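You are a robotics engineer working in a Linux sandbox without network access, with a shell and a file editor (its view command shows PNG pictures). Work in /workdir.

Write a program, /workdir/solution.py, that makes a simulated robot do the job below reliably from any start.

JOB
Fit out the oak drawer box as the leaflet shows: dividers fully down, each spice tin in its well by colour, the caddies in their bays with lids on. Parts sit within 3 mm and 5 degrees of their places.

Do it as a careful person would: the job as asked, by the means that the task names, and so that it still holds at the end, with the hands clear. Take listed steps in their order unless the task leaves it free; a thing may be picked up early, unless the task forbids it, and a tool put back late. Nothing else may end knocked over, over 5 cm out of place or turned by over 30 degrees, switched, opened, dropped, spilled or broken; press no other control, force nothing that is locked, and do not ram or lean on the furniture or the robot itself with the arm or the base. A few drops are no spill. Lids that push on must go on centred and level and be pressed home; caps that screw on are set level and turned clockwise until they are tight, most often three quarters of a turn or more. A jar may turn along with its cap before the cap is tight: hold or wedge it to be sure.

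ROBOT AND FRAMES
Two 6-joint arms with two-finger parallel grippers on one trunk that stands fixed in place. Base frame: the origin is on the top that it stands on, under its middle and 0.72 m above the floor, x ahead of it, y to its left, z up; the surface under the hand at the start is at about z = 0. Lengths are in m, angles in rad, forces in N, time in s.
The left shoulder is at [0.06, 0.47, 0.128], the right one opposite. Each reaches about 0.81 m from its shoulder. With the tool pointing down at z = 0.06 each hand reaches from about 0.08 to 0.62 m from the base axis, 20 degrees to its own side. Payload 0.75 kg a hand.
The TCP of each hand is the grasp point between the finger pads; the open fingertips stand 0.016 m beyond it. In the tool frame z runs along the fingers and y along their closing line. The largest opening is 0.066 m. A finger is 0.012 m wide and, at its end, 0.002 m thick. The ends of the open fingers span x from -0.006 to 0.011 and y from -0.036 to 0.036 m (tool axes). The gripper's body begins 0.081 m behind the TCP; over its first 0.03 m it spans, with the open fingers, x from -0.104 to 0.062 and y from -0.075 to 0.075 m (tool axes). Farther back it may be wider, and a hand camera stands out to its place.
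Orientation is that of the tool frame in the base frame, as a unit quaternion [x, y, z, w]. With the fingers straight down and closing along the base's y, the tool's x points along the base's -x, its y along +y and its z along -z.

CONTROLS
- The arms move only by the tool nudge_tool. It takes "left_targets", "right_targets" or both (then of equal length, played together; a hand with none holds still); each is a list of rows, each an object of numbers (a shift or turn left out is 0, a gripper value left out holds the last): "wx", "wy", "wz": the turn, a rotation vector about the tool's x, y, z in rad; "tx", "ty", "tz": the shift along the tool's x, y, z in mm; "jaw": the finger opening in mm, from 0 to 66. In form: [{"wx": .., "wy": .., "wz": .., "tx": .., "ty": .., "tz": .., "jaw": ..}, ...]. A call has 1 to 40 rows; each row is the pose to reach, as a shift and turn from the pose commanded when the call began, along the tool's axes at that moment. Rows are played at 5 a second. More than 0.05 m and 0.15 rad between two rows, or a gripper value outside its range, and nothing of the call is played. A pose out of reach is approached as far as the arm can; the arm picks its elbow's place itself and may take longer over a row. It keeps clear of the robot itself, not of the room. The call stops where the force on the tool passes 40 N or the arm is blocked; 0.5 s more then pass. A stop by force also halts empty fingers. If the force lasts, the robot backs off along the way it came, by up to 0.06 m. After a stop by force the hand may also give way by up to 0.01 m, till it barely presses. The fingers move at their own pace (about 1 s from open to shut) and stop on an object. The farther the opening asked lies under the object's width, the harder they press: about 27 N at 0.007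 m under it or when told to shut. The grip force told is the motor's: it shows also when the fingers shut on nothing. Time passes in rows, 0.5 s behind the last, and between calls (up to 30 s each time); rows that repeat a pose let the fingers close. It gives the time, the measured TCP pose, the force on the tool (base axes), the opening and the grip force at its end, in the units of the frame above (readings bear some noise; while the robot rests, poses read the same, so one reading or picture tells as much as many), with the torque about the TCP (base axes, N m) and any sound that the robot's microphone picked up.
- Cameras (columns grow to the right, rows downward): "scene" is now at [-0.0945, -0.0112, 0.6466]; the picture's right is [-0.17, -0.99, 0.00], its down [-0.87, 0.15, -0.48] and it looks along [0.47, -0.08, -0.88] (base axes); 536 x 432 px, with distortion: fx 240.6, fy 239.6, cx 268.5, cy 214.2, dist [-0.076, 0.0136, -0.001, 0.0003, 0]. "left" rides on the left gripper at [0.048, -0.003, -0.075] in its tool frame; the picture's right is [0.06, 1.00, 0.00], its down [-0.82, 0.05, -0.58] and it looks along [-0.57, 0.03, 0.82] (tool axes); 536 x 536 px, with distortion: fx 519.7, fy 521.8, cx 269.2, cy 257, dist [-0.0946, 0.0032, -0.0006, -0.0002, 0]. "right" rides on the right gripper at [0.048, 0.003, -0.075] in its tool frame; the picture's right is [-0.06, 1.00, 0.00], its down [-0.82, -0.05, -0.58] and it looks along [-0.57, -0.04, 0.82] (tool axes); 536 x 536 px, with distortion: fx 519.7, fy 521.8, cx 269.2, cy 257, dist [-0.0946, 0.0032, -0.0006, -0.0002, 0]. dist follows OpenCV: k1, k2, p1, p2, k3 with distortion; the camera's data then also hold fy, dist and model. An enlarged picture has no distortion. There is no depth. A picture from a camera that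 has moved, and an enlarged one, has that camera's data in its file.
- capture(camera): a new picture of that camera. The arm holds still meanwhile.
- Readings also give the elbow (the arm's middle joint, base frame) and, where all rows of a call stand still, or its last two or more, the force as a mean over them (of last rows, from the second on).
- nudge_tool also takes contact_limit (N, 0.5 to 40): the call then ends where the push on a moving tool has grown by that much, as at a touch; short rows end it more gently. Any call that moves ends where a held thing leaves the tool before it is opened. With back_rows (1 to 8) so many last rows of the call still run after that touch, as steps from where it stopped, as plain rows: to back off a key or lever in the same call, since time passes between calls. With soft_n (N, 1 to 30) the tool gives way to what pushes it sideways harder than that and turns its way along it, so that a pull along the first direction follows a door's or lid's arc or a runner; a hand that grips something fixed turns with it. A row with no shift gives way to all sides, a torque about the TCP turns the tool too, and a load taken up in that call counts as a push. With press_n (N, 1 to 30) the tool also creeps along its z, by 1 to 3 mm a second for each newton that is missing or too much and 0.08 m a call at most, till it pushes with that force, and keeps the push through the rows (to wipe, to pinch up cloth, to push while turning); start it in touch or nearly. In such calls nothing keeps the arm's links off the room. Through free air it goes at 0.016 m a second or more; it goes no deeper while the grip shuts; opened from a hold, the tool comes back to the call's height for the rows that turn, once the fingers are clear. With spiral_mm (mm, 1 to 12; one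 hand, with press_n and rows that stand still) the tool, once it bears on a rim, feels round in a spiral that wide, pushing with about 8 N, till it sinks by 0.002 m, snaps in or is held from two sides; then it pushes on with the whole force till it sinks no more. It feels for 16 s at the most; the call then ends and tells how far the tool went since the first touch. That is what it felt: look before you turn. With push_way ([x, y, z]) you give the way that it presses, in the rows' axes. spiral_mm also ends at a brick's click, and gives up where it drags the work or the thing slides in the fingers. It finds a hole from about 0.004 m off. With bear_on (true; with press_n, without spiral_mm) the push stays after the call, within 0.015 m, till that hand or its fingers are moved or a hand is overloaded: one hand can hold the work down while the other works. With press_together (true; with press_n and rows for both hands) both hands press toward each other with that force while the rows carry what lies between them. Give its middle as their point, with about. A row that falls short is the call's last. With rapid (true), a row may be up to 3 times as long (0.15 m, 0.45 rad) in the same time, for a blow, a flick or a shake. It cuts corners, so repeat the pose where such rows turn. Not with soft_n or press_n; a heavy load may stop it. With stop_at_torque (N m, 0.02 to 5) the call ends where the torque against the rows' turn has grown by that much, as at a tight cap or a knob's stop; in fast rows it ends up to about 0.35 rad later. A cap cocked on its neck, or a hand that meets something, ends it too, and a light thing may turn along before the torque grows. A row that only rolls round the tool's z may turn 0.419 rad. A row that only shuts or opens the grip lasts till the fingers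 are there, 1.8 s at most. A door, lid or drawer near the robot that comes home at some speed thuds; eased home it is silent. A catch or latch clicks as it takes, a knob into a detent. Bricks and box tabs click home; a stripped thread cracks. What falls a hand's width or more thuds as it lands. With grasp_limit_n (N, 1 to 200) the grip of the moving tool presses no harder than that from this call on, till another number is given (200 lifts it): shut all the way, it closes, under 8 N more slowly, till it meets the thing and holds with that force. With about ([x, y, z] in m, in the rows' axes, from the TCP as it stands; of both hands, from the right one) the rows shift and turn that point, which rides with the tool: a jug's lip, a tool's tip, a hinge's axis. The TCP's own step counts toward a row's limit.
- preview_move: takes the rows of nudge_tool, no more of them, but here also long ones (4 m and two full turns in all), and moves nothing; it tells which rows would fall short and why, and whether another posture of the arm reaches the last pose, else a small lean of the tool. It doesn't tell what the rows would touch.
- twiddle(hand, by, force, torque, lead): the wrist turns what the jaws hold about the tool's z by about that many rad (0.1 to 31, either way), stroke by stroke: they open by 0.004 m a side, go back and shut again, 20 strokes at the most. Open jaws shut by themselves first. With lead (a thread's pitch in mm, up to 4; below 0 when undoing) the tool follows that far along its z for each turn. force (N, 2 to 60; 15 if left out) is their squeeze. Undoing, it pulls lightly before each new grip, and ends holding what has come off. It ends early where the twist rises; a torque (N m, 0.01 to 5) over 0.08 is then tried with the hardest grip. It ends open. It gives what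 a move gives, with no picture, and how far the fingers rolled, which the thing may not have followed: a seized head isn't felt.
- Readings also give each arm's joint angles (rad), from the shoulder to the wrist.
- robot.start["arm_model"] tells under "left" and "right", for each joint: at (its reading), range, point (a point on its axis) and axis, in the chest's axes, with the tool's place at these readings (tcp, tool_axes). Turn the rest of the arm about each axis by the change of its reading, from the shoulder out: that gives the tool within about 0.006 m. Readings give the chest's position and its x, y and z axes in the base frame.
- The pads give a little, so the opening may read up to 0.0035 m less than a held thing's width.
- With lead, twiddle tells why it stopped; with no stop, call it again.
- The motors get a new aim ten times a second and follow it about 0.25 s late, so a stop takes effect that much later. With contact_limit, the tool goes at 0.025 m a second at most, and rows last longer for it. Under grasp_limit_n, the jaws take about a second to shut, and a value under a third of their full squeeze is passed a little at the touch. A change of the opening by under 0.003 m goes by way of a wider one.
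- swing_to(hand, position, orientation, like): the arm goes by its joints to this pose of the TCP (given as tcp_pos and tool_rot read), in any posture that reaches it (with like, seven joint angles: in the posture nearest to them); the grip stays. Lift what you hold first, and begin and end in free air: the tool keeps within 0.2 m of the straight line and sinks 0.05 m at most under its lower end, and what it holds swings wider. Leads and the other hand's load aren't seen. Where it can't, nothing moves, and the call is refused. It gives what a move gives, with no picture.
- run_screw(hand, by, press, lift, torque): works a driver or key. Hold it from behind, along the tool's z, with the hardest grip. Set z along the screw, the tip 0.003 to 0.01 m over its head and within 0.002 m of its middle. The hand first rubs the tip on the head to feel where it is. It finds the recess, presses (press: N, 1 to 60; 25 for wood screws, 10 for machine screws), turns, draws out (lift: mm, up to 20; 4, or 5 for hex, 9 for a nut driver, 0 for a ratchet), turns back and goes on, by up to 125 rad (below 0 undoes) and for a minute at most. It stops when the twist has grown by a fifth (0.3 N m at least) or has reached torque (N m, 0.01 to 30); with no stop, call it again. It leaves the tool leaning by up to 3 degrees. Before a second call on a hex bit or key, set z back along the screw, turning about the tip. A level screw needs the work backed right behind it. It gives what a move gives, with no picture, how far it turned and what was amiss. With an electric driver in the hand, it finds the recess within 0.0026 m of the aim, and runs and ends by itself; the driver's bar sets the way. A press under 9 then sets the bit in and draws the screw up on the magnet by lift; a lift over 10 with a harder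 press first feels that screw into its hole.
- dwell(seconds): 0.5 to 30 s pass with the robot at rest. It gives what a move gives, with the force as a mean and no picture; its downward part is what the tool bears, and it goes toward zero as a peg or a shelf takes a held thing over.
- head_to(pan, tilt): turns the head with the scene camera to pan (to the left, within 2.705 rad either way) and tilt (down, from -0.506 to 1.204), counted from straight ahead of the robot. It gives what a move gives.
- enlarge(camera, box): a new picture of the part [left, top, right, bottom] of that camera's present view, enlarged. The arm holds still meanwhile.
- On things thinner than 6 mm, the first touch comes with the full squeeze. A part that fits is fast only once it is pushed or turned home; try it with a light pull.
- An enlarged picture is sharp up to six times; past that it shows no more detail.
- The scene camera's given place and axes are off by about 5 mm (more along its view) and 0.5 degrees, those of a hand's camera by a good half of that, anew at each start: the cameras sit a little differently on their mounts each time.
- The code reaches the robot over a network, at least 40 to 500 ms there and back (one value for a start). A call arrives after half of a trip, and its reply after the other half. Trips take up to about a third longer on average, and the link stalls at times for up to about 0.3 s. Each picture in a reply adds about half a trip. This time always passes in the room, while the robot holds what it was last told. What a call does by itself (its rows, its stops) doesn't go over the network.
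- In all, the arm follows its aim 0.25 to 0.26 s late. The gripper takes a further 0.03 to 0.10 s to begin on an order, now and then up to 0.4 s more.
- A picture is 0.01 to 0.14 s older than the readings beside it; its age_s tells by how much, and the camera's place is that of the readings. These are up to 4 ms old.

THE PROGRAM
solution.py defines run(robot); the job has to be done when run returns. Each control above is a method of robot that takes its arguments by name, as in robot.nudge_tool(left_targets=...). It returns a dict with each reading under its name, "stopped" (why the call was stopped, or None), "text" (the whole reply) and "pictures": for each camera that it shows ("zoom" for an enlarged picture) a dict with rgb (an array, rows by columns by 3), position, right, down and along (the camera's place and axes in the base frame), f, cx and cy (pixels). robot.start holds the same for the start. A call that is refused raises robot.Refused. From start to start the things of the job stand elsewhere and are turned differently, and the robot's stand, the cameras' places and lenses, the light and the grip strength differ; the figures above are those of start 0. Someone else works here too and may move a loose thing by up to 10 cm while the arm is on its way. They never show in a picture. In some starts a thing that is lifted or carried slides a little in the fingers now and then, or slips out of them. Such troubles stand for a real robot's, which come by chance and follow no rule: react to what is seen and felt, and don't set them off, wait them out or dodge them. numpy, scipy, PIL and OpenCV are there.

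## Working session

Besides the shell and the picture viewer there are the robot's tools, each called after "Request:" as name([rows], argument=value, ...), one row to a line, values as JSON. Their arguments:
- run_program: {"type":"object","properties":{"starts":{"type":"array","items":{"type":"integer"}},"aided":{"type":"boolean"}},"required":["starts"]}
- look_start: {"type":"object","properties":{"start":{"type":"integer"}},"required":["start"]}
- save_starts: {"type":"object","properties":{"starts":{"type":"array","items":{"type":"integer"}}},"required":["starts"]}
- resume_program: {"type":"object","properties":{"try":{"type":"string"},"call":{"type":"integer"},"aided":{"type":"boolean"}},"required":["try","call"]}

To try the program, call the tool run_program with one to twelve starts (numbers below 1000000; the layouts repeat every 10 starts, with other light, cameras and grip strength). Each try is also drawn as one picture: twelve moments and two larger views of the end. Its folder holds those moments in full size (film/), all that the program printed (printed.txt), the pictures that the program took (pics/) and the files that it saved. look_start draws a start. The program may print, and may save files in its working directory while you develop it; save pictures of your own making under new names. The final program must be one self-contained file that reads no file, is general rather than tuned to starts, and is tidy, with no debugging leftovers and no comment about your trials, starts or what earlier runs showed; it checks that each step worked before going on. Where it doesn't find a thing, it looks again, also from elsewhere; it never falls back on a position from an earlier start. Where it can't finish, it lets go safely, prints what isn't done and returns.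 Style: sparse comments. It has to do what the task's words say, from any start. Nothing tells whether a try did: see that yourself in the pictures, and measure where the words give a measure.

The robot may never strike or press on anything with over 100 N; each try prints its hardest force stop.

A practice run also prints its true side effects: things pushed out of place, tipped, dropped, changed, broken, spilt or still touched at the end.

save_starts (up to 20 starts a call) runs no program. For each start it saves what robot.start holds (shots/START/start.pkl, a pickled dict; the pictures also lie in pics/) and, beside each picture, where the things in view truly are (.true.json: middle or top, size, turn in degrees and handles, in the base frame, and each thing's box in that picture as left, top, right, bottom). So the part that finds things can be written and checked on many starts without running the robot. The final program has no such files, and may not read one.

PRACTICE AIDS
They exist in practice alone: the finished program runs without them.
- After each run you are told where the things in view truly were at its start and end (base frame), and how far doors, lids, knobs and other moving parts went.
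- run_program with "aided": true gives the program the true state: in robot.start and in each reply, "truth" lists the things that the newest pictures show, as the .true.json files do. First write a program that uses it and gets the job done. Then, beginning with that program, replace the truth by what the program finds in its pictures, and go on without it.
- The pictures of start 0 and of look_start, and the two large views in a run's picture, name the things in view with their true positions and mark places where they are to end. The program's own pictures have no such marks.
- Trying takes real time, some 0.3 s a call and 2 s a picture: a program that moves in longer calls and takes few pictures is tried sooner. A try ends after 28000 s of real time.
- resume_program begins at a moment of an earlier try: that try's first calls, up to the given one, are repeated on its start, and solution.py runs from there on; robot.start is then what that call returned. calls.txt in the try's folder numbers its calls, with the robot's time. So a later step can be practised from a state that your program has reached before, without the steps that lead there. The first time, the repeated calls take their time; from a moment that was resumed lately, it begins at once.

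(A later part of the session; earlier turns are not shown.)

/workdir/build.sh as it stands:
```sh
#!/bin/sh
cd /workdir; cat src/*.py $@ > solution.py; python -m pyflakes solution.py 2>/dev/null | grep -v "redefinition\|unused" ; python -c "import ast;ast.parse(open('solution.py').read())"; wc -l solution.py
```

```bash
cd /workdir && cat src/e_arm.py; cat hooks.py; cat inject.py
```

```text
# ---------------------------------------------------------------- the arms

DOWN = ry(math.pi)
OPEN = 66 * MM
JOINT_SIGNS = {"left": np.array([-1, 1, 1, -1, 1, -1]), "right": np.ones(6)}
JOINT_ERROR = np.array([0.015, 0.015, 0.015, 0.04, 0.04, 0.04])
BASE_ERROR = np.array([6, 5, 2]) * MM


class Trouble(Exception):
    """A step did not work."""


class Lost(Trouble):
    """The part is not where it was thought to be."""


class Dropped(Lost):
    """The part has left the fingers."""


class Stuck(Lost):
    """There is no way to grip the part as it seems to lie."""


def weight_torque(side, q):
    a, b, _, d, _ = links(side, q)
    masses = [(0.79, a, 0.21, 2), (0.73, b, 0.184, 3), (0.715, d, 0.1, 5)]
    axes = [(1, a, a[:3, 1]), (2, b, b[:3, 1]), (3, d, b[:3, 2]), (4, d, d[:3, 1])]
    torque = np.zeros(6)
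    for kg, T, z, joints in masses:
        for j, pivot, axis in axes[:joints - 1]:
            arm = T[:3, 3] + z * T[:3, 2] - pivot[:3, 3]
            torque[j] += 9.81 * kg * (axis[0] * arm[1] - axis[1] * arm[0])
    return torque


def arm_solids(side, H, q, jaw):
    upper, fore = links(side, q)[:2]
    fingers = [(FINGERS[k], H @ shift(y=k * jaw / 2)) for k in (-1, 1)]
    return fingers + [(PALM, H), (LENS, H), (FOREARM, fore), (UPPER_ARM, upper)]


def homeward(arm, H, distance):
    way = (SHOULDER[arm.name] - H[:3, 3])[:2]
    return shift(*way / np.linalg.norm(way) * distance) @ H


class Arm:
    """Moves one arm against its joints' friction and learns how its true pose differs from the readings."""

    def __init__(self, robot, side):
        self.robot, self.name, self.outward = robot, side, np.sign(SHOULDER[side][1])
        self.camera, self.wide = HAND_CAMERA[side], Picture(robot.start["pictures"][side], self)
        rng = np.random.default_rng(0)
        self.waves = rng.normal(size=(12, 6)) * [2.0, 2.0, 1.5, 1.0, 1.0, 1.0]
        self.squeeze = 15.0
        self.side_limit = 0.65  # how far to its side the room is known to be free
        self.read(robot.start)
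        self.error = np.zeros(self.error_model(self.q).shape[1])
        self.error_cov = np.eye(len(self.error))
        self.slack = np.zeros(6)
        self.shoulder_drag = np.zeros(3)
        self.command, self.jaw = forward(side, self.q), OPEN

    def read(self, reply):
        q = np.delete(reply[self.name + "_joint angles"], 2) * JOINT_SIGNS[self.name]
        finer = np.clip(reply[self.name + "_tcp_pos"] - forward(self.name, q)[:3, 3], -MM, MM)
        self.q = q + 0.7 * np.linalg.pinv(jacobian(self.name, q)[:3], 0.1) @ finer
        self.width = reply[self.name + "_grip_width"]
        self.squeeze = max(self.squeeze, reply[self.name + "_grip_force"])

    def error_model(self, q):
        """How joint offsets, sag, a shifted base and a smooth remainder move the TCP."""
        J, phase = jacobian(self.name, q), self.waves @ q
        smooth = np.r_[np.cos(phase), np.sin(phase)] / math.sqrt(len(phase))
        return np.c_[J * JOINT_ERROR, np.eye(6)[:, :3] * BASE_ERROR,
                     (J * weight_torque(self.name, q))[:, 1:5] * [0.0015, 0.002, 0.008, 0.008],
                     np.kron(smooth, np.diag([MM] * 3 + [0.004] * 3))]

    def true_pose(self, q):
        return moved(forward(self.name, q), self.error_model(q) @ self.error + self.slack)

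    def at(self, poses=()):
        return poses[self.name] if self.name in poses else self.true_pose(self.q)

    def spread(self):
        A = self.error_model(self.q)
        return A @ self.error_cov @ A.T + np.diag([0.5 * MM] * 3 + [0.002] * 3) ** 2

    def learn(self, H, cov):
        A, prior = self.error_model(self.q), self.spread()
        gain = self.error_cov @ A.T @ np.linalg.inv(prior)
        seen = gap(H, forward(self.name, self.q))
        self.error = self.error + gain @ (seen - A @ self.error)
        self.error_cov = self.error_cov - gain @ (prior - cov) @ gain.T
        self.slack = seen - A @ self.error

    def rough_joints(self, H):
        q = inverse(self.name, shift(*-self.error[6:9] * BASE_ERROR) @ H)
        return None if q is None else q - self.error[:6] * JOINT_ERROR

    def joints(self, H):
        """The joint readings at which the TCP truly is at H, or None."""
        q = self.rough_joints(H)
        for _ in range(3):
            if q is not None:
                q = inverse(self.name, moved(H, -self.error_model(q) @ self.error - self.slack))
        return q if q is not None and (q > Q_LOW).all() and (q < Q_HIGH).all() else None

    def solids(self, poses=()):
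        return arm_solids(self.name, self.at(poses), self.q, self.width)

    def picture(self, points=None):
        """A picture from the hand, enlarged if points are given. Its camera data refine the joint readings."""
        if points is None:
            picture = Picture(self.robot.capture(camera=self.name)["pictures"][self.name], self)
        else:
            picture = enlarged(self.robot, self.name, self.wide, apply(inv(self.at() @ self.camera), points))
        q = inverse(self.name, picture.cam @ inv(HAND_CAMERA[self.name]))
        if q is not None and np.abs(q - self.q).max() < 0.03:
            self.q = q
        picture.cam = self.at() @ self.camera
        return picture

    def lead(self, q, way):
        """How far the command must lie from q for joints that arrive there going the given way."""
        g = weight_torque(self.name, q)
        friction = np.array([2.5, 10 + 1.3 * abs(g[1]), 5.5, 1.8, 3, 2.5])
        lead = 0.001 * (g * [0, 3.4, 1.9, 12, 8, 0] + way * friction)
        lead[1] += self.shoulder_drag[int(way[1])]
        return lead

    def call(self, control, command, **arguments):
        try:
            reply = getattr(self.robot, control)(**arguments)
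        except self.robot.Refused as refusal:
            raise Trouble(str(refusal))
        self.read(reply)
        self.command = forward(self.name, self.q) if reply["stopped"] else command
        if reply["stopped"]:
            raise (Dropped if "left the tool" in reply["stopped"] else Trouble)(reply["stopped"].split(";")[0])
        reached = forward(self.name, self.q + self.lead(self.q, np.zeros(6)))
        if "out of reach" in reply["text"] and apart(reached, command)[0] > 3 * MM:
            self.command = reached
            if apart(reached, command)[0] > 12 * MM:
                raise Trouble(f"the {self.name} arm fell short")

    def swing(self, T):
        like = np.insert(inverse(self.name, T) * JOINT_SIGNS[self.name], 2, 0).tolist()
        self.call("swing_to", T, hand=self.name, position=T[:3, 3].tolist(), orientation=to_quat(T), like=like)

    def play(self, poses, jaws):
        for first in range(0, len(poses), 40):
            rows = []
            for T, jaw in zip(poses[first:first + 40], jaws[first:]):
                D = inv(self.command) @ T
                values = np.r_[rotvec(D[:3, :3]), D[:3, 3] / MM, min(66.0, max(0.0, jaw / MM))].tolist()
                rows.append(dict(zip(("wx", "wy", "wz", "tx", "ty", "tz", "jaw"), values)))
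            self.jaw = jaw
            self.call("nudge_tool", T, **{self.name + "_targets": rows})

    def grip(self, jaw, rows=5):
        self.play([self.command] * rows, [jaw] * rows)

    def follow(self, path, jaw=None, rest=2, anchor=False):
        """Takes the TCP through true poses, one a row, and then stops leaning on the friction.

        Rows are relative, so the command drifts; with anchor, the move ends on an absolute command.
        """
        aims, before, way = [], self.q, np.zeros(6)
        for H in path:
            nearby = (self.joints(homeward(self, H, d)) for d in ((0,) if H is path[-1] else (0, 0.005, 0.012, 0.025)))
            q = next((q for q in nearby if q is not None), None)
            if q is None:
                raise Trouble(f"out of the {self.name} arm's reach")
            moves = np.abs(q - before) > 1e-3
            way, before = np.where(moves, np.sign(q - before), way), np.where(moves, q, before)
            aims.append(forward(self.name, q + self.lead(q, way)))
        at_ease = forward(self.name, q + self.lead(q, 0 * way))
        aims += aims[-1:] * rest + [at_ease] * (rest > 0)
        self.play(aims, [self.jaw if jaw is None else jaw] * len(aims))
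        if anchor:
            self.swing(at_ease)
            self.shoulder_drag[int(way[1])] += 0.2 * abs(way[1]) * np.clip(q[1] - self.q[1], -0.006, 0.006)

    def settle(self, H, points, tolerance, tries=2):
        """Corrects the hand's pose, if possible without moving the stiff shoulder."""
        for _ in range(tries):
            miss = apply(self.at(), points) - apply(H, points)
            q = self.joints(H)
            if q is None or np.abs(miss * (1, 1, 0.6)).max() < tolerance:
                break
            rise = (self.q[1] - q[1]) / np.linalg.solve(jacobian(self.name, q), np.eye(6)[2])[1]
            self.follow([shift(z=rise * (abs(rise) < 1.3 * tolerance)) @ H])


# ======================= development hooks
import time as _t, pickle as _pk, os as _os, traceback as _tb, copy as _cp
np.set_printoptions(precision=1,suppress=True,linewidth=220)
_S=dict(cap=(2800,14),n=0,t0=_t.time(),rt=0,truth={},log=None,world=None,pics=0,calls=0)
def LOG(*a):
    if _S['log'] is None: _S['log']=open('log.txt','w')
    print(f"{_S['calls']:4d}",*a,file=_S['log'],flush=True)
def _f(v,k=1000,p=1): return '('+' '.join(f'{x*k:.{p}f}' for x in np.ravel(v))+')'
def _d(d): return _f(d[:3])+_f(d[3:],1/DEG)
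class _Cap(BaseException): pass
class _Rec:
    def __init__(s,r): s.r=r; s.start=r.start; s.Refused=r.Refused
    def __getattr__(s,n):
        def f(**k):
            r=getattr(s.r,n)(**k); _S['calls']+=1; _S['rt']=r.get('time_s',_S['rt']); _S['pics']+=len(r.get('pictures') or ())
            if _t.time()-_S['t0']>_S['cap'][0] or _S.get('tr',0)>_S['cap'][1]: raise _Cap('dev cap')
            if 'out of reach' in r['text']: LOG('SHORT',[l for l in r['text'].split('\n') if 'out of reach' in l][0][-110:])
            if 'time_s' in r and 'left_ft_force' in r: _S['last']=r
            if r.get('truth'): _S['truth']=r['truth']
            if r.get('stopped'): LOG('STOPPED',r['stopped'])
            for l in r['text'].split('\n'):
                if any(w in l.lower() for w in('sound','heard','click','thud','microph')): LOG('SOUND',l[:150])
            return r
        return f
def _wrap(cls,name,before=None,after=None):
    old=getattr(cls,name)
    def f(self,*a,**k):
        x=before(self,*a,**k) if before else None
        r=old(self,*a,**k)
        if after: after(self,r,x,*a,**k)
        return r
    setattr(cls,name,f)
def _overlay(f):
    ims=[]
    for v,(pic,_) in enumerate(f.views):
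        im=np.zeros((536,536,3),np.uint8); im[:pic.height]=pic.rgb
        uv=f.uv+f.normal*(f.J@(f.u-f.origin))[:,None]
        for p,ok,n in zip(uv[f.view==v],f.agrees[f.view==v],f.names[f.view==v]):
            cv2.circle(im,tuple(np.rint(p).astype(int).tolist()),1,((0,255,0) if n in f.unknowns and n!='box' else (0,200,255)) if ok else (255,0,255),-1)
        ims.append(im)
    im=np.hstack(ims); cv2.putText(im,str(_S['n']),(3,16),0,.6,(255,255,0),2)
    cv2.imwrite(f"f{_S['n']:03d}.jpg",im[...,::-1],[1,88])
def _state(w):
    return dict(things={t.name:(t.parent and t.parent.name,t.local,t.done,t.host and t.host.name,t.seat,t.origin) for t in w.things()},arms={a.name:{k:_cp.deepcopy(getattr(a,k)) for k in('q','width','error','slack','camera')} for a in w.arms},tint=w.tint,head=w.head.cam)
def _pic(p): return dict(png=cv2.imencode('.jpg',p.rgb,[1,97])[1],cam=p.cam,focal=p.focal,centre=p.centre,dist=p.dist,tint=p.tint,carrier=p.carrier and p.carrier.name)
def _fit(w,f,t0,views,spreads,effort=1,**k):
    if len(views)==1 and not views[0].carrier and views[0].focal[0]<620 or _S.get('quiet'): return
    _S['n']+=1
    _pk.dump((_state(w),[_pic(v) for v in views],{x.name:s for x,s in spreads.items()},effort,_S['truth']),open(f"f{_S['n']:03d}.pkl",'wb'))
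    if f is None: LOG('   fit',_S['n'],'NONE'); return
    _overlay(f)
    o=[]
    for n,u in f.unknowns.items():
        d=gap(f.poses[n],u.T)
        o.append(n[:5]+(_d(d) if n!='box' else _f(d[:2])+_f(d[5:],1/DEG))+(''if n in('left','right') else '['+' '.join('%d:%.0f'%(f.support(n,v)[0],100*f.support(n,v)[1]) for v in range(len(views)))+' q%.0f]'%(100*f.quality(n))))
    LOG('   fit',_S['n'],' '.join(o),'%.1fs'%(_t.time()-t0))
_wrap(World,'fit',lambda *a,**k:_t.time(),_fit)
def _follow(a,r,x,path,jaw=None,rest=2,anchor=False,**k):
    if rest and VERBOSE: LOG('   ',a.name[0],'MOVE' if anchor else 'move',len(path),'err',_d(gap(a.at(),path[-1])),'q',_f(a.q-a.joints(path[-1]),p=0),'F',_f(_S['last'][a.name+'_ft_force'],1,0),'w%.1f'%(a.width*1e3))
_wrap(Arm,'follow',None,_follow)
_wrap(Arm,'grip',None,lambda a,r,x,jaw,*k:LOG('   ',a.name[0],'grip %.1f -> %.1f  %.0fN'%(jaw*1e3,a.width*1e3,_S['last'][a.name+'_grip_force'])))
def _gs(hold):
    a,g=hold; tip=apply(g.T,[PAD_X,0,TIP])*1e3; return f"{a.name[0].upper()}({tip[0]:.0f},{tip[1]:.0f},{tip[2]:.0f}|{math.degrees(math.asin(g.T[2,0])):.0f})"
_wrap(Planner,'plan',lambda s,*a:_t.time(),lambda s,r,t0,*a:LOG('PLAN',s.thing.name,_gs(r.first),'' if r.meeting is None else _f(r.meeting[:3,3],p=0)+'%.0f '%(yaw_of(r.meeting)/DEG)+_gs(r.last),'' if r.stop is None else 'STOP'+_f(r.stop[:3,3],p=0),'cost %.1f %.1fs'%(r.cost,_t.time()-t0),'real %.0f robot %.0f'%(_t.time()-_S['t0'],_S['rt'])))
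_wrap(Job,'recover',lambda j,thing,tr:_S.update(tr=_S.get('tr',0)+1) or LOG('TROUBLE',thing.name,repr(tr)[:120] if isinstance(tr,Trouble) else 'BUG('+''.join(_tb.format_exception(tr)),[_f(a.at()[:3,3],p=0) for a in j.world.arms]))
_wrap(Job,'pass_stage',None,lambda j,r,x,arm,thing,st,v:LOG('  STAGE',st.gate,'%.0f,%.0f'%v,'ok' if r else 'BLOCKED',_where(j,thing).split('est')[0]))
def _where(j,thing):
    if thing.seat is None or thing.local is None: return ''
    B_=inv(j.box.at()); s='off'+_d(gap(B_@thing.at(),B_@thing.place()))
    c=corners(thing.shape,thing.at()).mean(0); T=[t for t in _S['truth'] or () if np.linalg.norm(np.array(t['centre'])-c)<.02 and 'box' not in t['name']]; B=[t for t in _S['truth'] or () if 'box' in t['name']]
    if T and B:
        t=min(T,key=lambda t:np.linalg.norm(np.array(t['centre'])-c)); b=B[0]; G=shift(*b['centre'][:2],.002)@rz(b['yaw']*DEG)@shift(0,-.0245)
        s+=' est-true'+_f(apply(B_,c)-apply(inv(G),t['centre']))
    return s
_wrap(Job,'measure',None,lambda j,r,x,arm,thing,*a,**k:LOG('  MEAS',_where(j,thing)))
_wrap(Job,'check',None,lambda j,r,x,things:[LOG('  CHECK',t.name,t.done,_where(j,t)) for t in things])
_wrap(Job,'go_home',None,lambda j,r,x,arm,thing:LOG('  STAGE 0 0,0','ok' if r else 'BLOCKED'))
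_wrap(Job,'press',lambda j,t:LOG('PRESS',t.name))
_wrap(Job,'stroke',lambda j,a,H,way,d:LOG('PLAN STROKE',a.name,_f(H[:3,3],p=0),_f(way,p=0)))
def _bp(w,r,x,thing,views,seeds,spread,*a):
    _S['quiet']=False; LOG('  SEARCH',thing.name,len(seeds),_f(corners(thing.shape,thing.at()).mean(0),p=0),'q%.2f'%r); w.fit(views,{thing:spread(thing)},0)
_wrap(World,'best_pose',lambda *a:_S.update(quiet=True),_bp)
def _truth(w):
    o=[]
    for t in _S['truth'] or ():
        d=min(np.linalg.norm(corners(x.shape,x.at()).mean(0)-t['centre']) for x in w.things())
        if d>.016 and 'box' not in t['name']: o.append(t['name']+_f(t['centre'],p=0)+_f(t['foot_top_z'],p=0)+'%.0f'%(d*1e3))
    return ' UNEXPLAINED '+' '.join(o) if o else ''
_wrap(World,'refresh',None,lambda w,r,x,lost=None:LOG('REFRESH',lost and lost.local is not None and _d(gap(lost.at(),np.eye(4))),'missing',[t.name for t in w.parts if t.local is None],_truth(w)))
_wrap(World,'survey',None,lambda w,r,x:LOG('SURVEY',' '.join(t.name[:3]+_f(t.at()[:3,3],p=0) for t in w.things()),'fix',_d(gap(w.head_fix,np.eye(4))),_truth(w)))
VERBOSE=True
_run=run
def run(robot):
    try: _run(_Rec(robot))
    except (Exception,_Cap): LOG(_tb.format_exc()); print(_tb.format_exc()[-300:])
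    print('real %.0f robot %.0f pics %d calls %d'%(_t.time()-_S['t0'],_S['rt'],_S['pics'],_S['calls']))


# ======================= development: open the fingers on the way to practise recovery
_I={}
_S['cap']=(3300,30)
def _choose(job):
    w=job.world; rng=_I['rng']=np.random.default_rng(int(w.head.rgb.sum())%100000); _I['w']=w
    _I['todo']=CHOOSE(w,rng); LOG('INJECT plan',[t.name for t in _I['todo']])
_wrap(Job,'fit_out',_choose)
_play=Arm.play
def _inj(arm,poses,jaws):
    t=_I.get('w') and _I['w'].held(arm)
    if not t or t not in _I['todo'] or len(poses)<16: return _play(arm,poses,jaws)
    _I['todo'].remove(t); rng=_I['rng']
    k=int(rng.integers(8,12)) if rng.random()<EARLY else int(rng.integers(12,len(poses)-2))
    tilt={'tin':.5,'caddy':.55,'lid':.4,'rack':.0}.get(t.kind,.1)*rng.choice([-1,1])*rng.uniform(.6,1.1)
    A=poses[k]; B=raised(A,.012)@(rx(tilt) if t in _I['w'].dividers or rng.random()<.6 else ry(tilt))
    if strain(arm,B)==math.inf: B=A
    P=poses[:k+1]+line(A,B)+[B]*2; _play(arm,P,jaws[:1]*len(P)); _play(arm,[B]*2,[min(OPEN,t.grasp.width+.03)]*2)
    raise Dropped('let go for practice')
Arm.play=_inj
EARLY=.85
_wrap(Job,'complete',lambda j,t:(_ for _ in ()).throw(_Cap('enough')) if t.name==UNTIL else None)
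UNTIL='black tin'
def CHOOSE(w,rng): return [w.tins[i] for i in rng.permutation(5)[:2]]+[w.caddies[rng.integers(3)],w.lids[rng.integers(3)]]+[w.rack]*int(rng.random()<.3)
def CHOOSE(w,rng): return [w.dividers[i] for i in sorted(rng.permutation(4)[:3])]
```

```bash
cd /workdir && cp -r src tmp/src_v6 && ./build.sh
```

```text
2381 solution.py
```

Request:
run_program(starts=[101,102,104,105,107,108])

```text
start 101: the program ran to its end; ended at 1097 s after 596 calls; force stops 0; side effects: none; picture: runs/026_start101/film.png
truly, at the start (base frame, m): oak drawer box middle [0.271, -0.119, 0.039], turned -96.0 degrees; dark grooved divider middle [0.355, 0.095, 0.026], turned -90.0 degrees; twin slot divider middle [0.355, 0.135, 0.026], turned 0.0 degrees; cross divider middle [0.355, 0.215, 0.026], turned -90.0 degrees; cross divider middle [0.355, 0.175, 0.026], turned -90.0 degrees; dark spice rack middle [0.306, -0.348, 0.011], turned -89.0 degrees; red paprika tin middle [0.486, -0.405, 0.03], turned -108.0 degrees; yellow turmeric tin middle [0.238, -0.501, 0.03], turned 2.0 degrees; green oregano tin middle [0.412, -0.439, 0.03], turned -97.0 degrees; white salt tin middle [0.335, -0.496, 0.03], turned -2.0 degrees; black pepper tin middle [0.274, -0.438, 0.03], turned -89.0 degrees; oak caddy middle [0.375, 0.451, 0.027], turned -73.0 degrees; caddy lid middle [0.441, -0.51, 0.013], turned -92.0 degrees; oak caddy middle [0.445, 0.344, 0.027], turned 125.0 degrees; caddy lid middle [0.381, -0.612, 0.013], turned -108.0 degrees; oak caddy middle [0.258, 0.414, 0.027], turned 14.0 degrees
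truly, at the end (base frame, m): oak drawer box middle [0.271, -0.119, 0.039], turned -96.0 degrees; dark grooved divider middle [0.239, -0.182, 0.03], turned -96.0 degrees; twin slot divider middle [0.273, -0.086, 0.03], turned -96.0 degrees; cross divider middle [0.246, -0.117, 0.03], turned -96.0 degrees; cross divider middle [0.253, -0.051, 0.03], turned -96.0 degrees; dark spice rack middle [0.235, -0.214, 0.021], turned -96.0 degrees; red paprika tin middle [0.143, -0.204, 0.04], turned -84.0 degrees; yellow turmeric tin middle [0.188, -0.208, 0.04], turned 146.0 degrees; green oregano tin middle [0.234, -0.213, 0.04], turned 32.0 degrees; white salt tin middle [0.281, -0.219, 0.04], turned 128.0 degrees; black pepper tin middle [0.326, -0.223, 0.04], turned 22.0 degrees; oak caddy middle [0.329, -0.027, 0.037], turned -96.0 degrees; caddy lid middle [0.329, -0.026, 0.071], turned -96.0 degrees; oak caddy middle [0.322, -0.092, 0.037], turned 84.0 degrees; caddy lid middle [0.314, -0.155, 0.071], turned -96.0 degrees; oak caddy middle [0.314, -0.156, 0.037], turned -96.0 degrees
black tin: it is not where it was
The drawer box is fitted out.

start 102: the program ran to its end; ended at 1264 s after 750 calls; force stops 0; side effects: none; picture: runs/026_start102/film.png
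truly, at the start (base frame, m): oak drawer box middle [0.306, -0.014, 0.039], turned -87.0 degrees; dark grooved divider middle [0.355, 0.195, 0.026], turned -90.0 degrees; twin slot divider middle [0.355, 0.235, 0.026], turned 0.0 degrees; cross divider middle [0.355, 0.315, 0.026], turned -90.0 degrees; cross divider middle [0.355, 0.275, 0.026], turned -90.0 degrees; dark spice rack middle [0.323, -0.23, 0.011], turned -86.0 degrees; red paprika tin middle [0.457, -0.334, 0.03], turned -89.0 degrees; yellow turmeric tin middle [0.201, -0.401, 0.03], turned -61.0 degrees; green oregano tin middle [0.323, -0.321, 0.03], turned 0.0 degrees; white salt tin middle [0.313, -0.425, 0.03], turned -40.0 degrees; black pepper tin middle [0.141, -0.246, 0.03], turned 84.0 degrees; oak caddy middle [0.361, 0.409, 0.027], turned -59.0 degrees; caddy lid middle [0.424, -0.44, 0.013], turned -94.0 degrees; oak caddy middle [0.573, 0.256, 0.027], turned 166.0 degrees; caddy lid middle [0.35, -0.563, 0.013], turned -54.0 degrees; oak caddy middle [0.468, 0.433, 0.027], turned -167.0 degrees
truly, at the end (base frame, m): oak drawer box middle [0.306, -0.014, 0.039], turned -87.0 degrees; dark grooved divider middle [0.285, -0.081, 0.03], turned -87.0 degrees; twin slot divider middle [0.302, 0.02, 0.03], turned -87.0 degrees; cross divider middle [0.28, -0.015, 0.03], turned -87.0 degrees; cross divider middle [0.276, 0.051, 0.03], turned -87.0 degrees; dark spice rack middle [0.286, -0.114, 0.021], turned -87.0 degrees; red paprika tin middle [0.195, -0.119, 0.04], turned -76.0 degrees; yellow turmeric tin middle [0.241, -0.116, 0.04], turned -65.0 degrees; green oregano tin middle [0.286, -0.113, 0.04], turned 106.0 degrees; white salt tin middle [0.331, -0.11, 0.04], turned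 123.0 degrees; black pepper tin middle [0.377, -0.109, 0.04], turned 148.0 degrees; oak caddy middle [0.355, -0.044, 0.037], turned 93.0 degrees; caddy lid middle [0.356, -0.043, 0.071], turned -87.0 degrees; oak caddy middle [0.349, 0.088, 0.037], turned 93.0 degrees; caddy lid middle [0.349, 0.088, 0.071], turned 93.0 degrees; oak caddy middle [0.352, 0.021, 0.037], turned -87.0 degrees
rack: no way to grip it
rack: no way to get at it
white tin: it is not where it was
yellow tin: stopped in row 11 (right hand): the held thing left the tool
red tin: stopped in row 19 (right hand): the held thing left the tool
The drawer box is fitted out.

start 104: the program ran to its end; ended at 459 s after 247 calls; force stops 0; side effects: od cross0 is still touched; picture: runs/026_start104/film.png
truly, at the start (base frame, m): oak drawer box middle [0.314, -0.133, 0.039], turned -1.0 degrees; dark grooved divider middle [0.355, 0.095, 0.026], turned -90.0 degrees; twin slot divider middle [0.355, 0.135, 0.026], turned 0.0 degrees; cross divider middle [0.355, 0.215, 0.026], turned -90.0 degrees; cross divider middle [0.355, 0.175, 0.026], turned -90.0 degrees; dark spice rack middle [0.355, -0.335, 0.011], turned -90.0 degrees; red paprika tin middle [0.394, -0.416, 0.03], turned -173.0 degrees; yellow turmeric tin middle [0.117, -0.355, 0.03], turned -90.0 degrees; green oregano tin middle [0.228, -0.444, 0.03], turned 81.0 degrees; white salt tin middle [0.302, -0.556, 0.03], turned 68.0 degrees; black pepper tin middle [0.187, -0.376, 0.03], turned -43.0 degrees; oak caddy middle [0.56, 0.291, 0.027], turned -136.0 degrees; caddy lid middle [0.448, -0.486, 0.013], turned -86.0 degrees; oak caddy middle [0.406, 0.321, 0.027], turned 55.0 degrees; caddy lid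 middle [0.438, -0.621, 0.013], turned -91.0 degrees; oak caddy middle [0.203, 0.381, 0.027], turned 146.0 degrees
truly, at the end (base frame, m): oak drawer box middle [0.314, -0.132, 0.039], turned -1.0 degrees; dark grooved divider middle [0.38, -0.159, 0.03], turned -1.0 degrees; twin slot divider middle [0.28, -0.133, 0.03], turned -1.0 degrees; cross divider middle [0.313, -0.157, 0.045], turned -1.0 degrees; cross divider middle [0.247, -0.156, 0.03], turned -1.0 degrees; dark spice rack middle [0.355, -0.335, 0.011], turned -90.0 degrees; red paprika tin middle [0.394, -0.416, 0.03], turned -173.0 degrees; yellow turmeric tin middle [0.117, -0.355, 0.03], turned -90.0 degrees; green oregano tin middle [0.228, -0.444, 0.03], turned 81.0 degrees; white salt tin middle [0.302, -0.556, 0.03], turned 68.0 degrees; black pepper tin middle [0.187, -0.376, 0.03], turned -43.0 degrees; oak caddy middle [0.56, 0.291, 0.027], turned -136.0 degrees; caddy lid middle [0.448, -0.486, 0.013], turned -86.0 degrees; oak caddy middle [0.406, 0.321, 0.027], turned 55.0 degrees; caddy lid middle [0.438, -0.621, 0.013], turned -91.0 degrees; oak caddy middle [0.203, 0.381, 0.027], turned 146.0 degrees
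cross divider 2: out of the left arm's reach
cross divider 2: out of the left arm's reach
cross divider 2: out of the left arm's reach
cross divider 2: out of the left arm's reach
cross divider 2: out of the left arm's reach
cross divider 2: out of the left arm's reach
cross divider 2: out of the left arm's reach
cross divider 2: out of the left arm's reach
cross divider 2: out of the left arm's reach
cross divider 2: out of the left arm's reach
cross divider 2: out of the left arm's reach
cross divider 2: out of the left arm's reach
cross divider 2: out of the left arm's reach
cross divider 2: out of the left arm's reach
left arm: out of the left arm's reach
Not done: cross divider 2, rack, black tin, white tin, green tin, yellow tin, red tin, caddy 1, caddy 2, caddy 3, lid 1, lid 2, lid 3

start 105: the program ran to its end; ended at 792 s after 334 calls; force stops 0; side effects: none; picture: runs/026_start105/film.png
truly, at the start (base frame, m): oak drawer box middle [0.302, -0.105, 0.039], turned -170.0 degrees; dark grooved divider middle [0.355, 0.095, 0.026], turned -90.0 degrees; twin slot divider middle [0.355, 0.135, 0.026], turned 0.0 degrees; cross divider middle [0.355, 0.215, 0.026], turned -90.0 degrees; cross divider middle [0.355, 0.175, 0.026], turned -90.0 degrees; dark spice rack middle [0.35, -0.344, 0.011], turned -93.0 degrees; red paprika tin middle [0.468, -0.417, 0.03], turned -93.0 degrees; yellow turmeric tin middle [0.266, -0.548, 0.03], turned 158.0 degrees; green oregano tin middle [0.374, -0.424, 0.03], turned -86.0 degrees; white salt tin middle [0.301, -0.459, 0.03], turned 88.0 degrees; black pepper tin middle [0.102, -0.349, 0.03], turned 144.0 degrees; oak caddy middle [0.53, 0.43, 0.027], turned 40.0 degrees; caddy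 lid middle [0.424, -0.513, 0.013], turned -82.0 degrees; oak caddy middle [0.491, 0.308, 0.027], turned -68.0 degrees; caddy lid middle [0.458, -0.629, 0.013], turned 165.0 degrees; oak caddy middle [0.219, 0.342, 0.027], turned 70.0 degrees
truly, at the end (base frame, m): oak drawer box middle [0.302, -0.105, 0.039], turned -170.0 degrees; dark grooved divider middle [0.232, -0.091, 0.03], turned -170.0 degrees; twin slot divider middle [0.355, 0.135, 0.026], turned 0.0 degrees; cross divider middle [0.355, 0.215, 0.026], turned -90.0 degrees; cross divider middle [0.355, 0.175, 0.026], turned -90.0 degrees; dark spice rack middle [0.35, -0.344, 0.011], turned -93.0 degrees; red paprika tin middle [0.468, -0.417, 0.03], turned -93.0 degrees; yellow turmeric tin middle [0.266, -0.548, 0.03], turned 158.0 degrees; green oregano tin middle [0.374, -0.424, 0.03], turned -86.0 degrees; white salt tin middle [0.301, -0.459, 0.03], turned 88.0 degrees; black pepper tin middle [0.102, -0.349, 0.03], turned 144.0 degrees; oak caddy middle [0.53, 0.43, 0.027], turned 40.0 degrees; caddy lid middle [0.424, -0.513, 0.013], turned -82.0 degrees; oak caddy middle [0.491, 0.308, 0.027], turned -68.0 degrees; caddy lid middle [0.458, -0.629, 0.013], turned 165.0 degrees; oak caddy middle [0.219, 0.342, 0.027], turned 70.0 degrees
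twin divider: out of the right arm's reach
Not done: twin divider, cross divider 1, cross divider 2, rack, black tin, white tin, green tin, yellow tin, red tin, caddy 1, caddy 2, caddy 3, lid 1, lid 2, lid 3

start 107: the program ran to its end; ended at 1150 s after 575 calls; force stops 0; side effects: none; picture: runs/026_start107/film.png
truly, at the start (base frame, m): oak drawer box middle [0.337, -0.098, 0.039], turned -92.0 degrees; dark grooved divider middle [0.355, 0.095, 0.026], turned -90.0 degrees; twin slot divider middle [0.355, 0.135, 0.026], turned 0.0 degrees; cross divider middle [0.355, 0.215, 0.026], turned -90.0 degrees; cross divider middle [0.355, 0.175, 0.026], turned -90.0 degrees; dark spice rack middle [0.299, -0.311, 0.012], turned -88.0 degrees; red paprika tin middle [0.46, -0.352, 0.03], turned -119.0 degrees; yellow turmeric tin middle [0.217, -0.517, 0.03], turned -23.0 degrees; green oregano tin middle [0.386, -0.387, 0.03], turned -72.0 degrees; white salt tin middle [0.358, -0.478, 0.03], turned -145.0 degrees; black pepper tin middle [0.289, -0.492, 0.03], turned 109.0 degrees; oak caddy middle [0.288, 0.284, 0.027], turned -103.0 degrees; caddy lid middle [0.467, -0.48, 0.013], turned -74.0 degrees; oak caddy middle [0.541, 0.353, 0.027], turned 19.0 degrees; caddy lid middle [0.316, -0.63, 0.013], turned -168.0 degrees; oak caddy middle [0.309, 0.445, 0.027], turned 31.0 degrees
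truly, at the end (base frame, m): oak drawer box middle [0.337, -0.098, 0.039], turned -92.0 degrees; dark grooved divider middle [0.309, -0.163, 0.03], turned -93.0 degrees; twin slot divider middle [0.337, -0.065, 0.03], turned -92.0 degrees; cross divider middle [0.312, -0.098, 0.03], turned -92.0 degrees; cross divider middle [0.315, -0.031, 0.03], turned -92.0 degrees; dark spice rack middle [0.308, -0.196, 0.021], turned -93.0 degrees; red paprika tin middle [0.215, -0.192, 0.04], turned -107.0 degrees; yellow turmeric tin middle [0.262, -0.194, 0.04], turned 123.0 degrees; green oregano tin middle [0.307, -0.196, 0.04], turned 44.0 degrees; white salt tin middle [0.355, -0.199, 0.04], turned -13.0 degrees; black pepper tin middle [0.4, -0.202, 0.04], turned 159.0 degrees; oak caddy middle [0.387, -0.067, 0.037], turned 88.0 degrees; caddy lid middle [0.39, 0.0, 0.071], turned -92.0 degrees; oak caddy middle [0.39, -0.001, 0.037], turned -92.0 degrees; caddy lid middle [0.383, -0.133, 0.071], turned -92.0 degrees; oak caddy middle [0.383, -0.133, 0.037], turned -92.0 degrees
black tin: it is not where it was
The drawer box is fitted out.

start 108: the program ran to its end; ended at 1276 s after 700 calls; force stops 0; side effects: none; picture: runs/026_start108/film.png
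truly, at the start (base frame, m): oak drawer box middle [0.349, -0.123, 0.039], turned 174.0 degrees; dark grooved divider middle [0.355, 0.095, 0.026], turned -90.0 degrees; twin slot divider middle [0.355, 0.135, 0.026], turned 0.0 degrees; cross divider middle [0.355, 0.215, 0.026], turned -90.0 degrees; cross divider middle [0.355, 0.175, 0.026], turned -90.0 degrees; dark spice rack middle [0.347, -0.35, 0.011], turned -89.0 degrees; red paprika tin middle [0.443, -0.423, 0.03], turned -104.0 degrees; yellow turmeric tin middle [0.162, -0.36, 0.03], turned -43.0 degrees; green oregano tin middle [0.368, -0.456, 0.03], turned -85.0 degrees; white salt tin middle [0.326, -0.566, 0.03], turned 139.0 degrees; black pepper tin middle [0.249, -0.481, 0.03], turned 9.0 degrees; oak caddy middle [0.085, 0.297, 0.027], turned 6.0 degrees; caddy lid middle [0.423, -0.549, 0.013], turned 158.0 degrees; oak caddy middle [0.598, 0.25, 0.027], turned 44.0 degrees; caddy lid middle [0.452, -0.672, 0.013], turned 155.0 degrees; oak caddy middle [0.455, 0.314, 0.027], turned 5.0 degrees
truly, at the end (base frame, m): oak drawer box middle [0.35, -0.123, 0.039], turned 174.0 degrees; dark grooved divider middle [0.286, -0.091, 0.03], turned 174.0 degrees; twin slot divider middle [0.383, -0.124, 0.03], turned 174.0 degrees; cross divider middle [0.418, -0.104, 0.03], turned 174.0 degrees; cross divider middle [0.352, -0.098, 0.03], turned 174.0 degrees; dark spice rack middle [0.253, -0.087, 0.021], turned 174.0 degrees; red paprika tin middle [0.262, 0.006, 0.04], turned 11.0 degrees; yellow turmeric tin middle [0.257, -0.04, 0.04], turned -49.0 degrees; green oregano tin middle [0.253, -0.086, 0.04], turned 9.0 degrees; white salt tin middle [0.248, -0.132, 0.04], turned -152.0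 degrees; black pepper tin middle [0.244, -0.178, 0.04], turned 63.0 degrees; oak caddy middle [0.445, -0.179, 0.037], turned 174.0 degrees; caddy lid middle [0.311, -0.166, 0.071], turned 174.0 degrees; oak caddy middle [0.377, -0.173, 0.037], turned -6.0 degrees; caddy lid middle [0.378, -0.173, 0.071], turned 174.0 degrees; oak caddy middle [0.311, -0.166, 0.037], turned 174.0 degrees
green tin: it is not where it was
The drawer box is fitted out.
```

View /workdir/runs/026_start104/film.png

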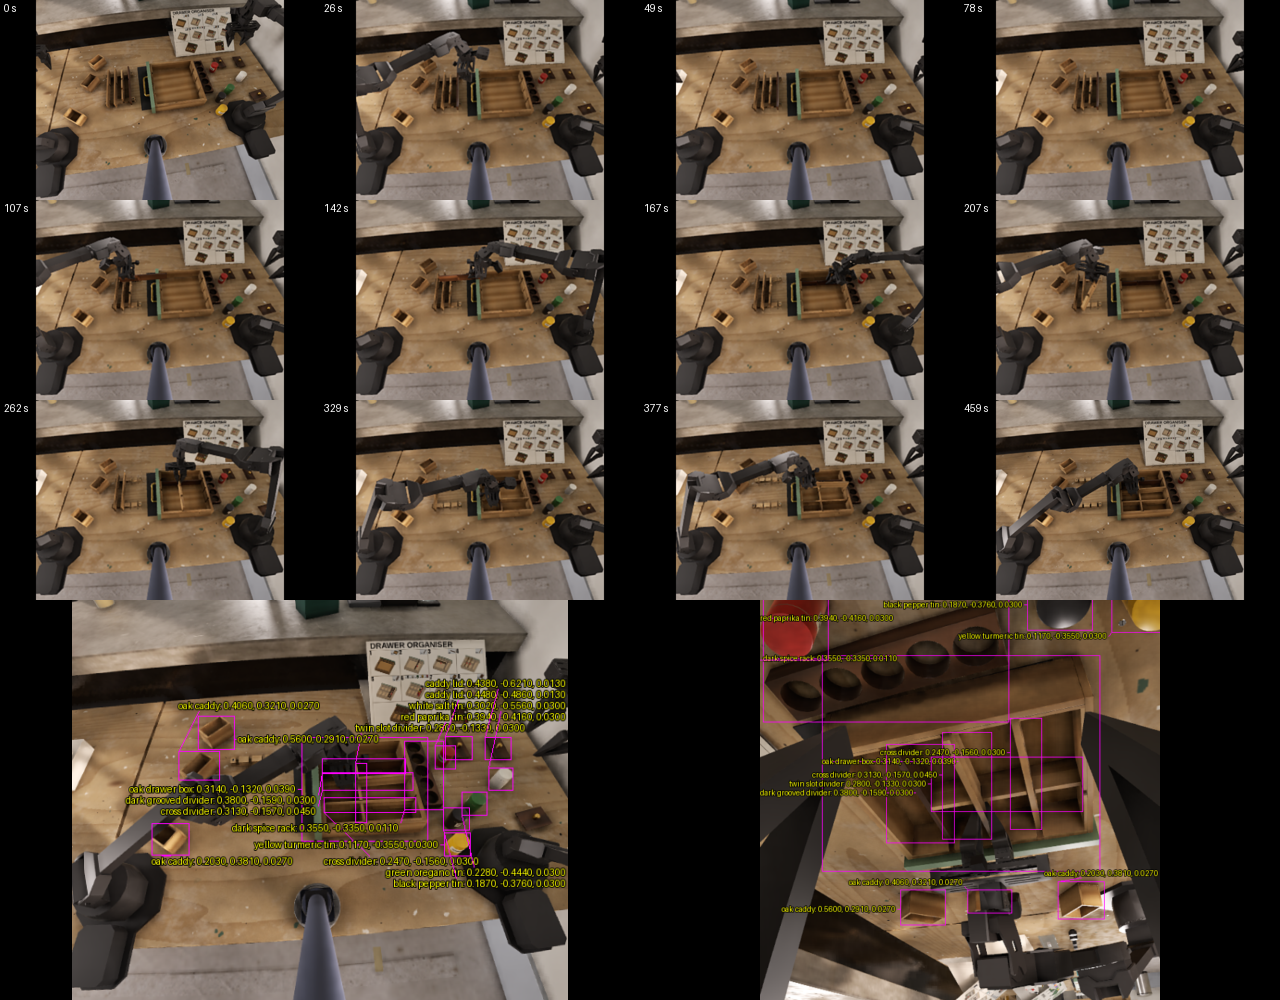

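View /workdir/runs/026_start105/film.png

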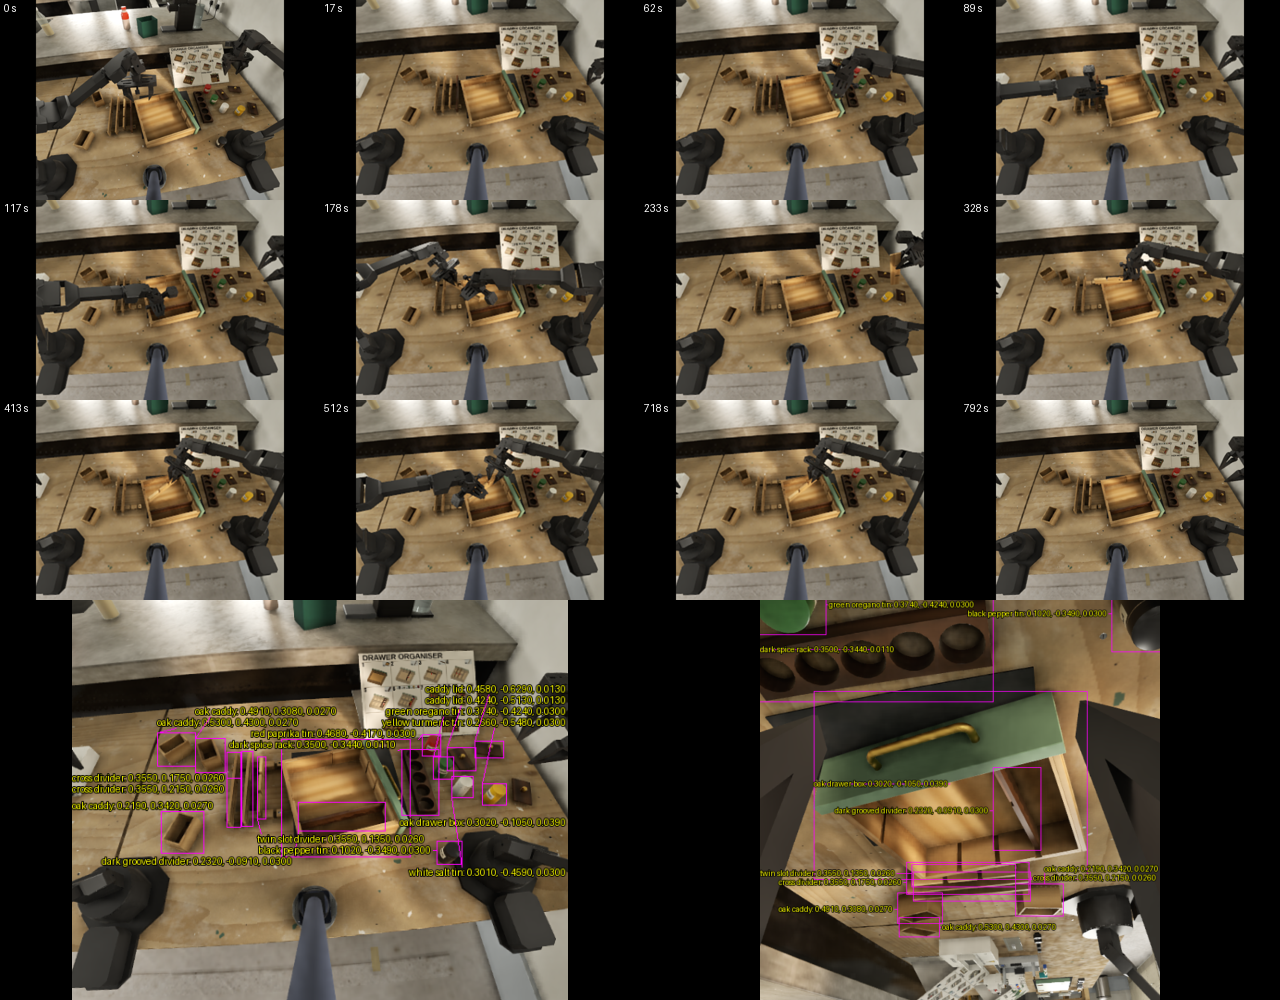

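```bash
cd /workdir && ls runs/026_start104 && sed -n 120,170p runs/026_start104/calls.txt | cut -c1-220; cat src/a_geom.py | sed -n 75,143p
```

```text
calls.txt
film
film.png
pics
printed.txt
solution.py
120 255.7 s nudge_tool
121 256.6 s swing_to
122 256.9 s capture
123 257.3 s enlarge
124 257.6 s enlarge
125 260.1 s nudge_tool
126 262.2 s nudge_tool
127 264.0 s nudge_tool
128 266.2 s nudge_tool
129 266.4 s capture
130 266.8 s enlarge
131 267.2 s enlarge
132 270.9 s nudge_tool
133 272.4 s nudge_tool
134 272.7 s capture
135 273.1 s enlarge
136 273.5 s enlarge
137 275.1 s nudge_tool
138 276.5 s nudge_tool
139 285.3 s nudge_tool
140 286.6 s nudge_tool
141 288.4 s nudge_tool
142 288.7 s enlarge
143 289.1 s enlarge
144 289.5 s enlarge
145 290.9 s capture
146 297.6 s nudge_tool
147 298.6 s swing_to
148 298.8 s capture
149 301.4 s nudge_tool
150 303.6 s nudge_tool
151 305.4 s nudge_tool
152 312.6 s nudge_tool
153 313.5 s swing_to
154 313.8 s capture
155 314.2 s enlarge
156 314.6 s enlarge
157 317.0 s nudge_tool
158 318.5 s nudge_tool
159 320.1 s nudge_tool
160 323.9 s nudge_tool
161 325.4 s nudge_tool
162 325.8 s capture
163 326.1 s enlarge
164 326.5 s enlarge
165 329.3 s nudge_tool
166 331.6 s nudge_tool
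167 333.8 s nudge_tool
168 334.1 s capture
169 334.4 s enlarge
170 334.8 s enlarge
    return np.r_[A[:3, 3] - B[:3, 3], rotvec(A[:3, :3] @ B[:3, :3].T)]


def apart(A, B):
    d = gap(A, B)
    return np.linalg.norm(d[:3]), np.linalg.norm(d[3:])


def yaw_of(T):
    return math.atan2(T[1, 0] - T[0, 1], T[0, 0] + T[1, 1])


def wrap(a, period=2 * math.pi):
    return (a + period / 2) % period - period / 2


def from_quat(q):
    q = np.asarray(q, float) / np.linalg.norm(q)
    s = np.linalg.norm(q[:3])
    return rot(q[:3] / max(s, 1e-12) * 2 * math.atan2(s, q[3]))


def to_quat(T):
    v = rotvec(T[:3, :3])
    a = np.linalg.norm(v)
    return [float(x) for x in np.r_[v / max(a, 1e-12) * math.sin(a / 2), math.cos(a / 2)]]


# ---------------------------------------------------------------- arm kinematics

UPPER, UPPER_LEAN, FORE, HAND = 0.30585, 0.19595, 0.3, 0.1998
Q_LOW = np.array([-3.05, -1.81, 0.30, -3.05, 0.0, -3.05])
Q_HIGH = np.array([3.05, 1.22, 3.10, 3.05, 2.19, 3.05])
SHOULDER = {"left": np.array([0.06, 0.47, 0.128]), "right": np.array([0.06, -0.47, 0.128])}


def links(side, q):
    """Frames at the shoulder, elbow, wrist (before and after its bend) and TCP."""
    a = pose(SHOULDER[side]) @ rz(q[0]) @ ry(q[1] + UPPER_LEAN)
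    b = a @ shift(z=UPPER) @ ry(q[2] - UPPER_LEAN)
    c = b @ shift(z=FORE) @ rz(q[3])
    d = c @ ry(q[4])
    return a, b, c, d, d @ shift(z=HAND) @ rz(q[5])


def forward(side, q):
    return links(side, q)[-1]


def jacobian(side, q):
    a, b, c, d, e = links(side, q)
    axes = np.array([(0, 0, 1), a[:3, 1], b[:3, 1], c[:3, 2], c[:3, 1], d[:3, 2]])
    at = np.array([T[:3, 3] for T in (a, a, b, c, c, c)])
    return np.r_[np.cross(axes, e[:3, 3] - at).T, axes.T]


def inverse(side, T):
    """Joint angles (elbow up) for a TCP pose, or None if it is out of reach."""
    w = T[:3, 3] - HAND * T[:3, 2] - SHOULDER[side]
    r = math.hypot(w[0], w[1])
    c = (r * r + w[2] ** 2 - UPPER ** 2 - FORE ** 2) / (2 * UPPER * FORE)
    if abs(c) >= 1:
        return None
    bend = math.acos(c)
    lean = math.atan2(r, w[2]) - math.atan2(FORE * math.sin(bend), UPPER + FORE * c)
    waist = math.atan2(w[1], w[0])
    R = (rz(waist) @ ry(lean + bend))[:3, :3].T @ T[:3, :3]
    return np.array([waist, lean - UPPER_LEAN, bend + UPPER_LEAN, math.atan2(R[1, 2], R[0, 2]),
                     math.acos(min(1.0, max(-1.0, R[2, 2]))), math.atan2(R[2, 1], -R[2, 0])])
```

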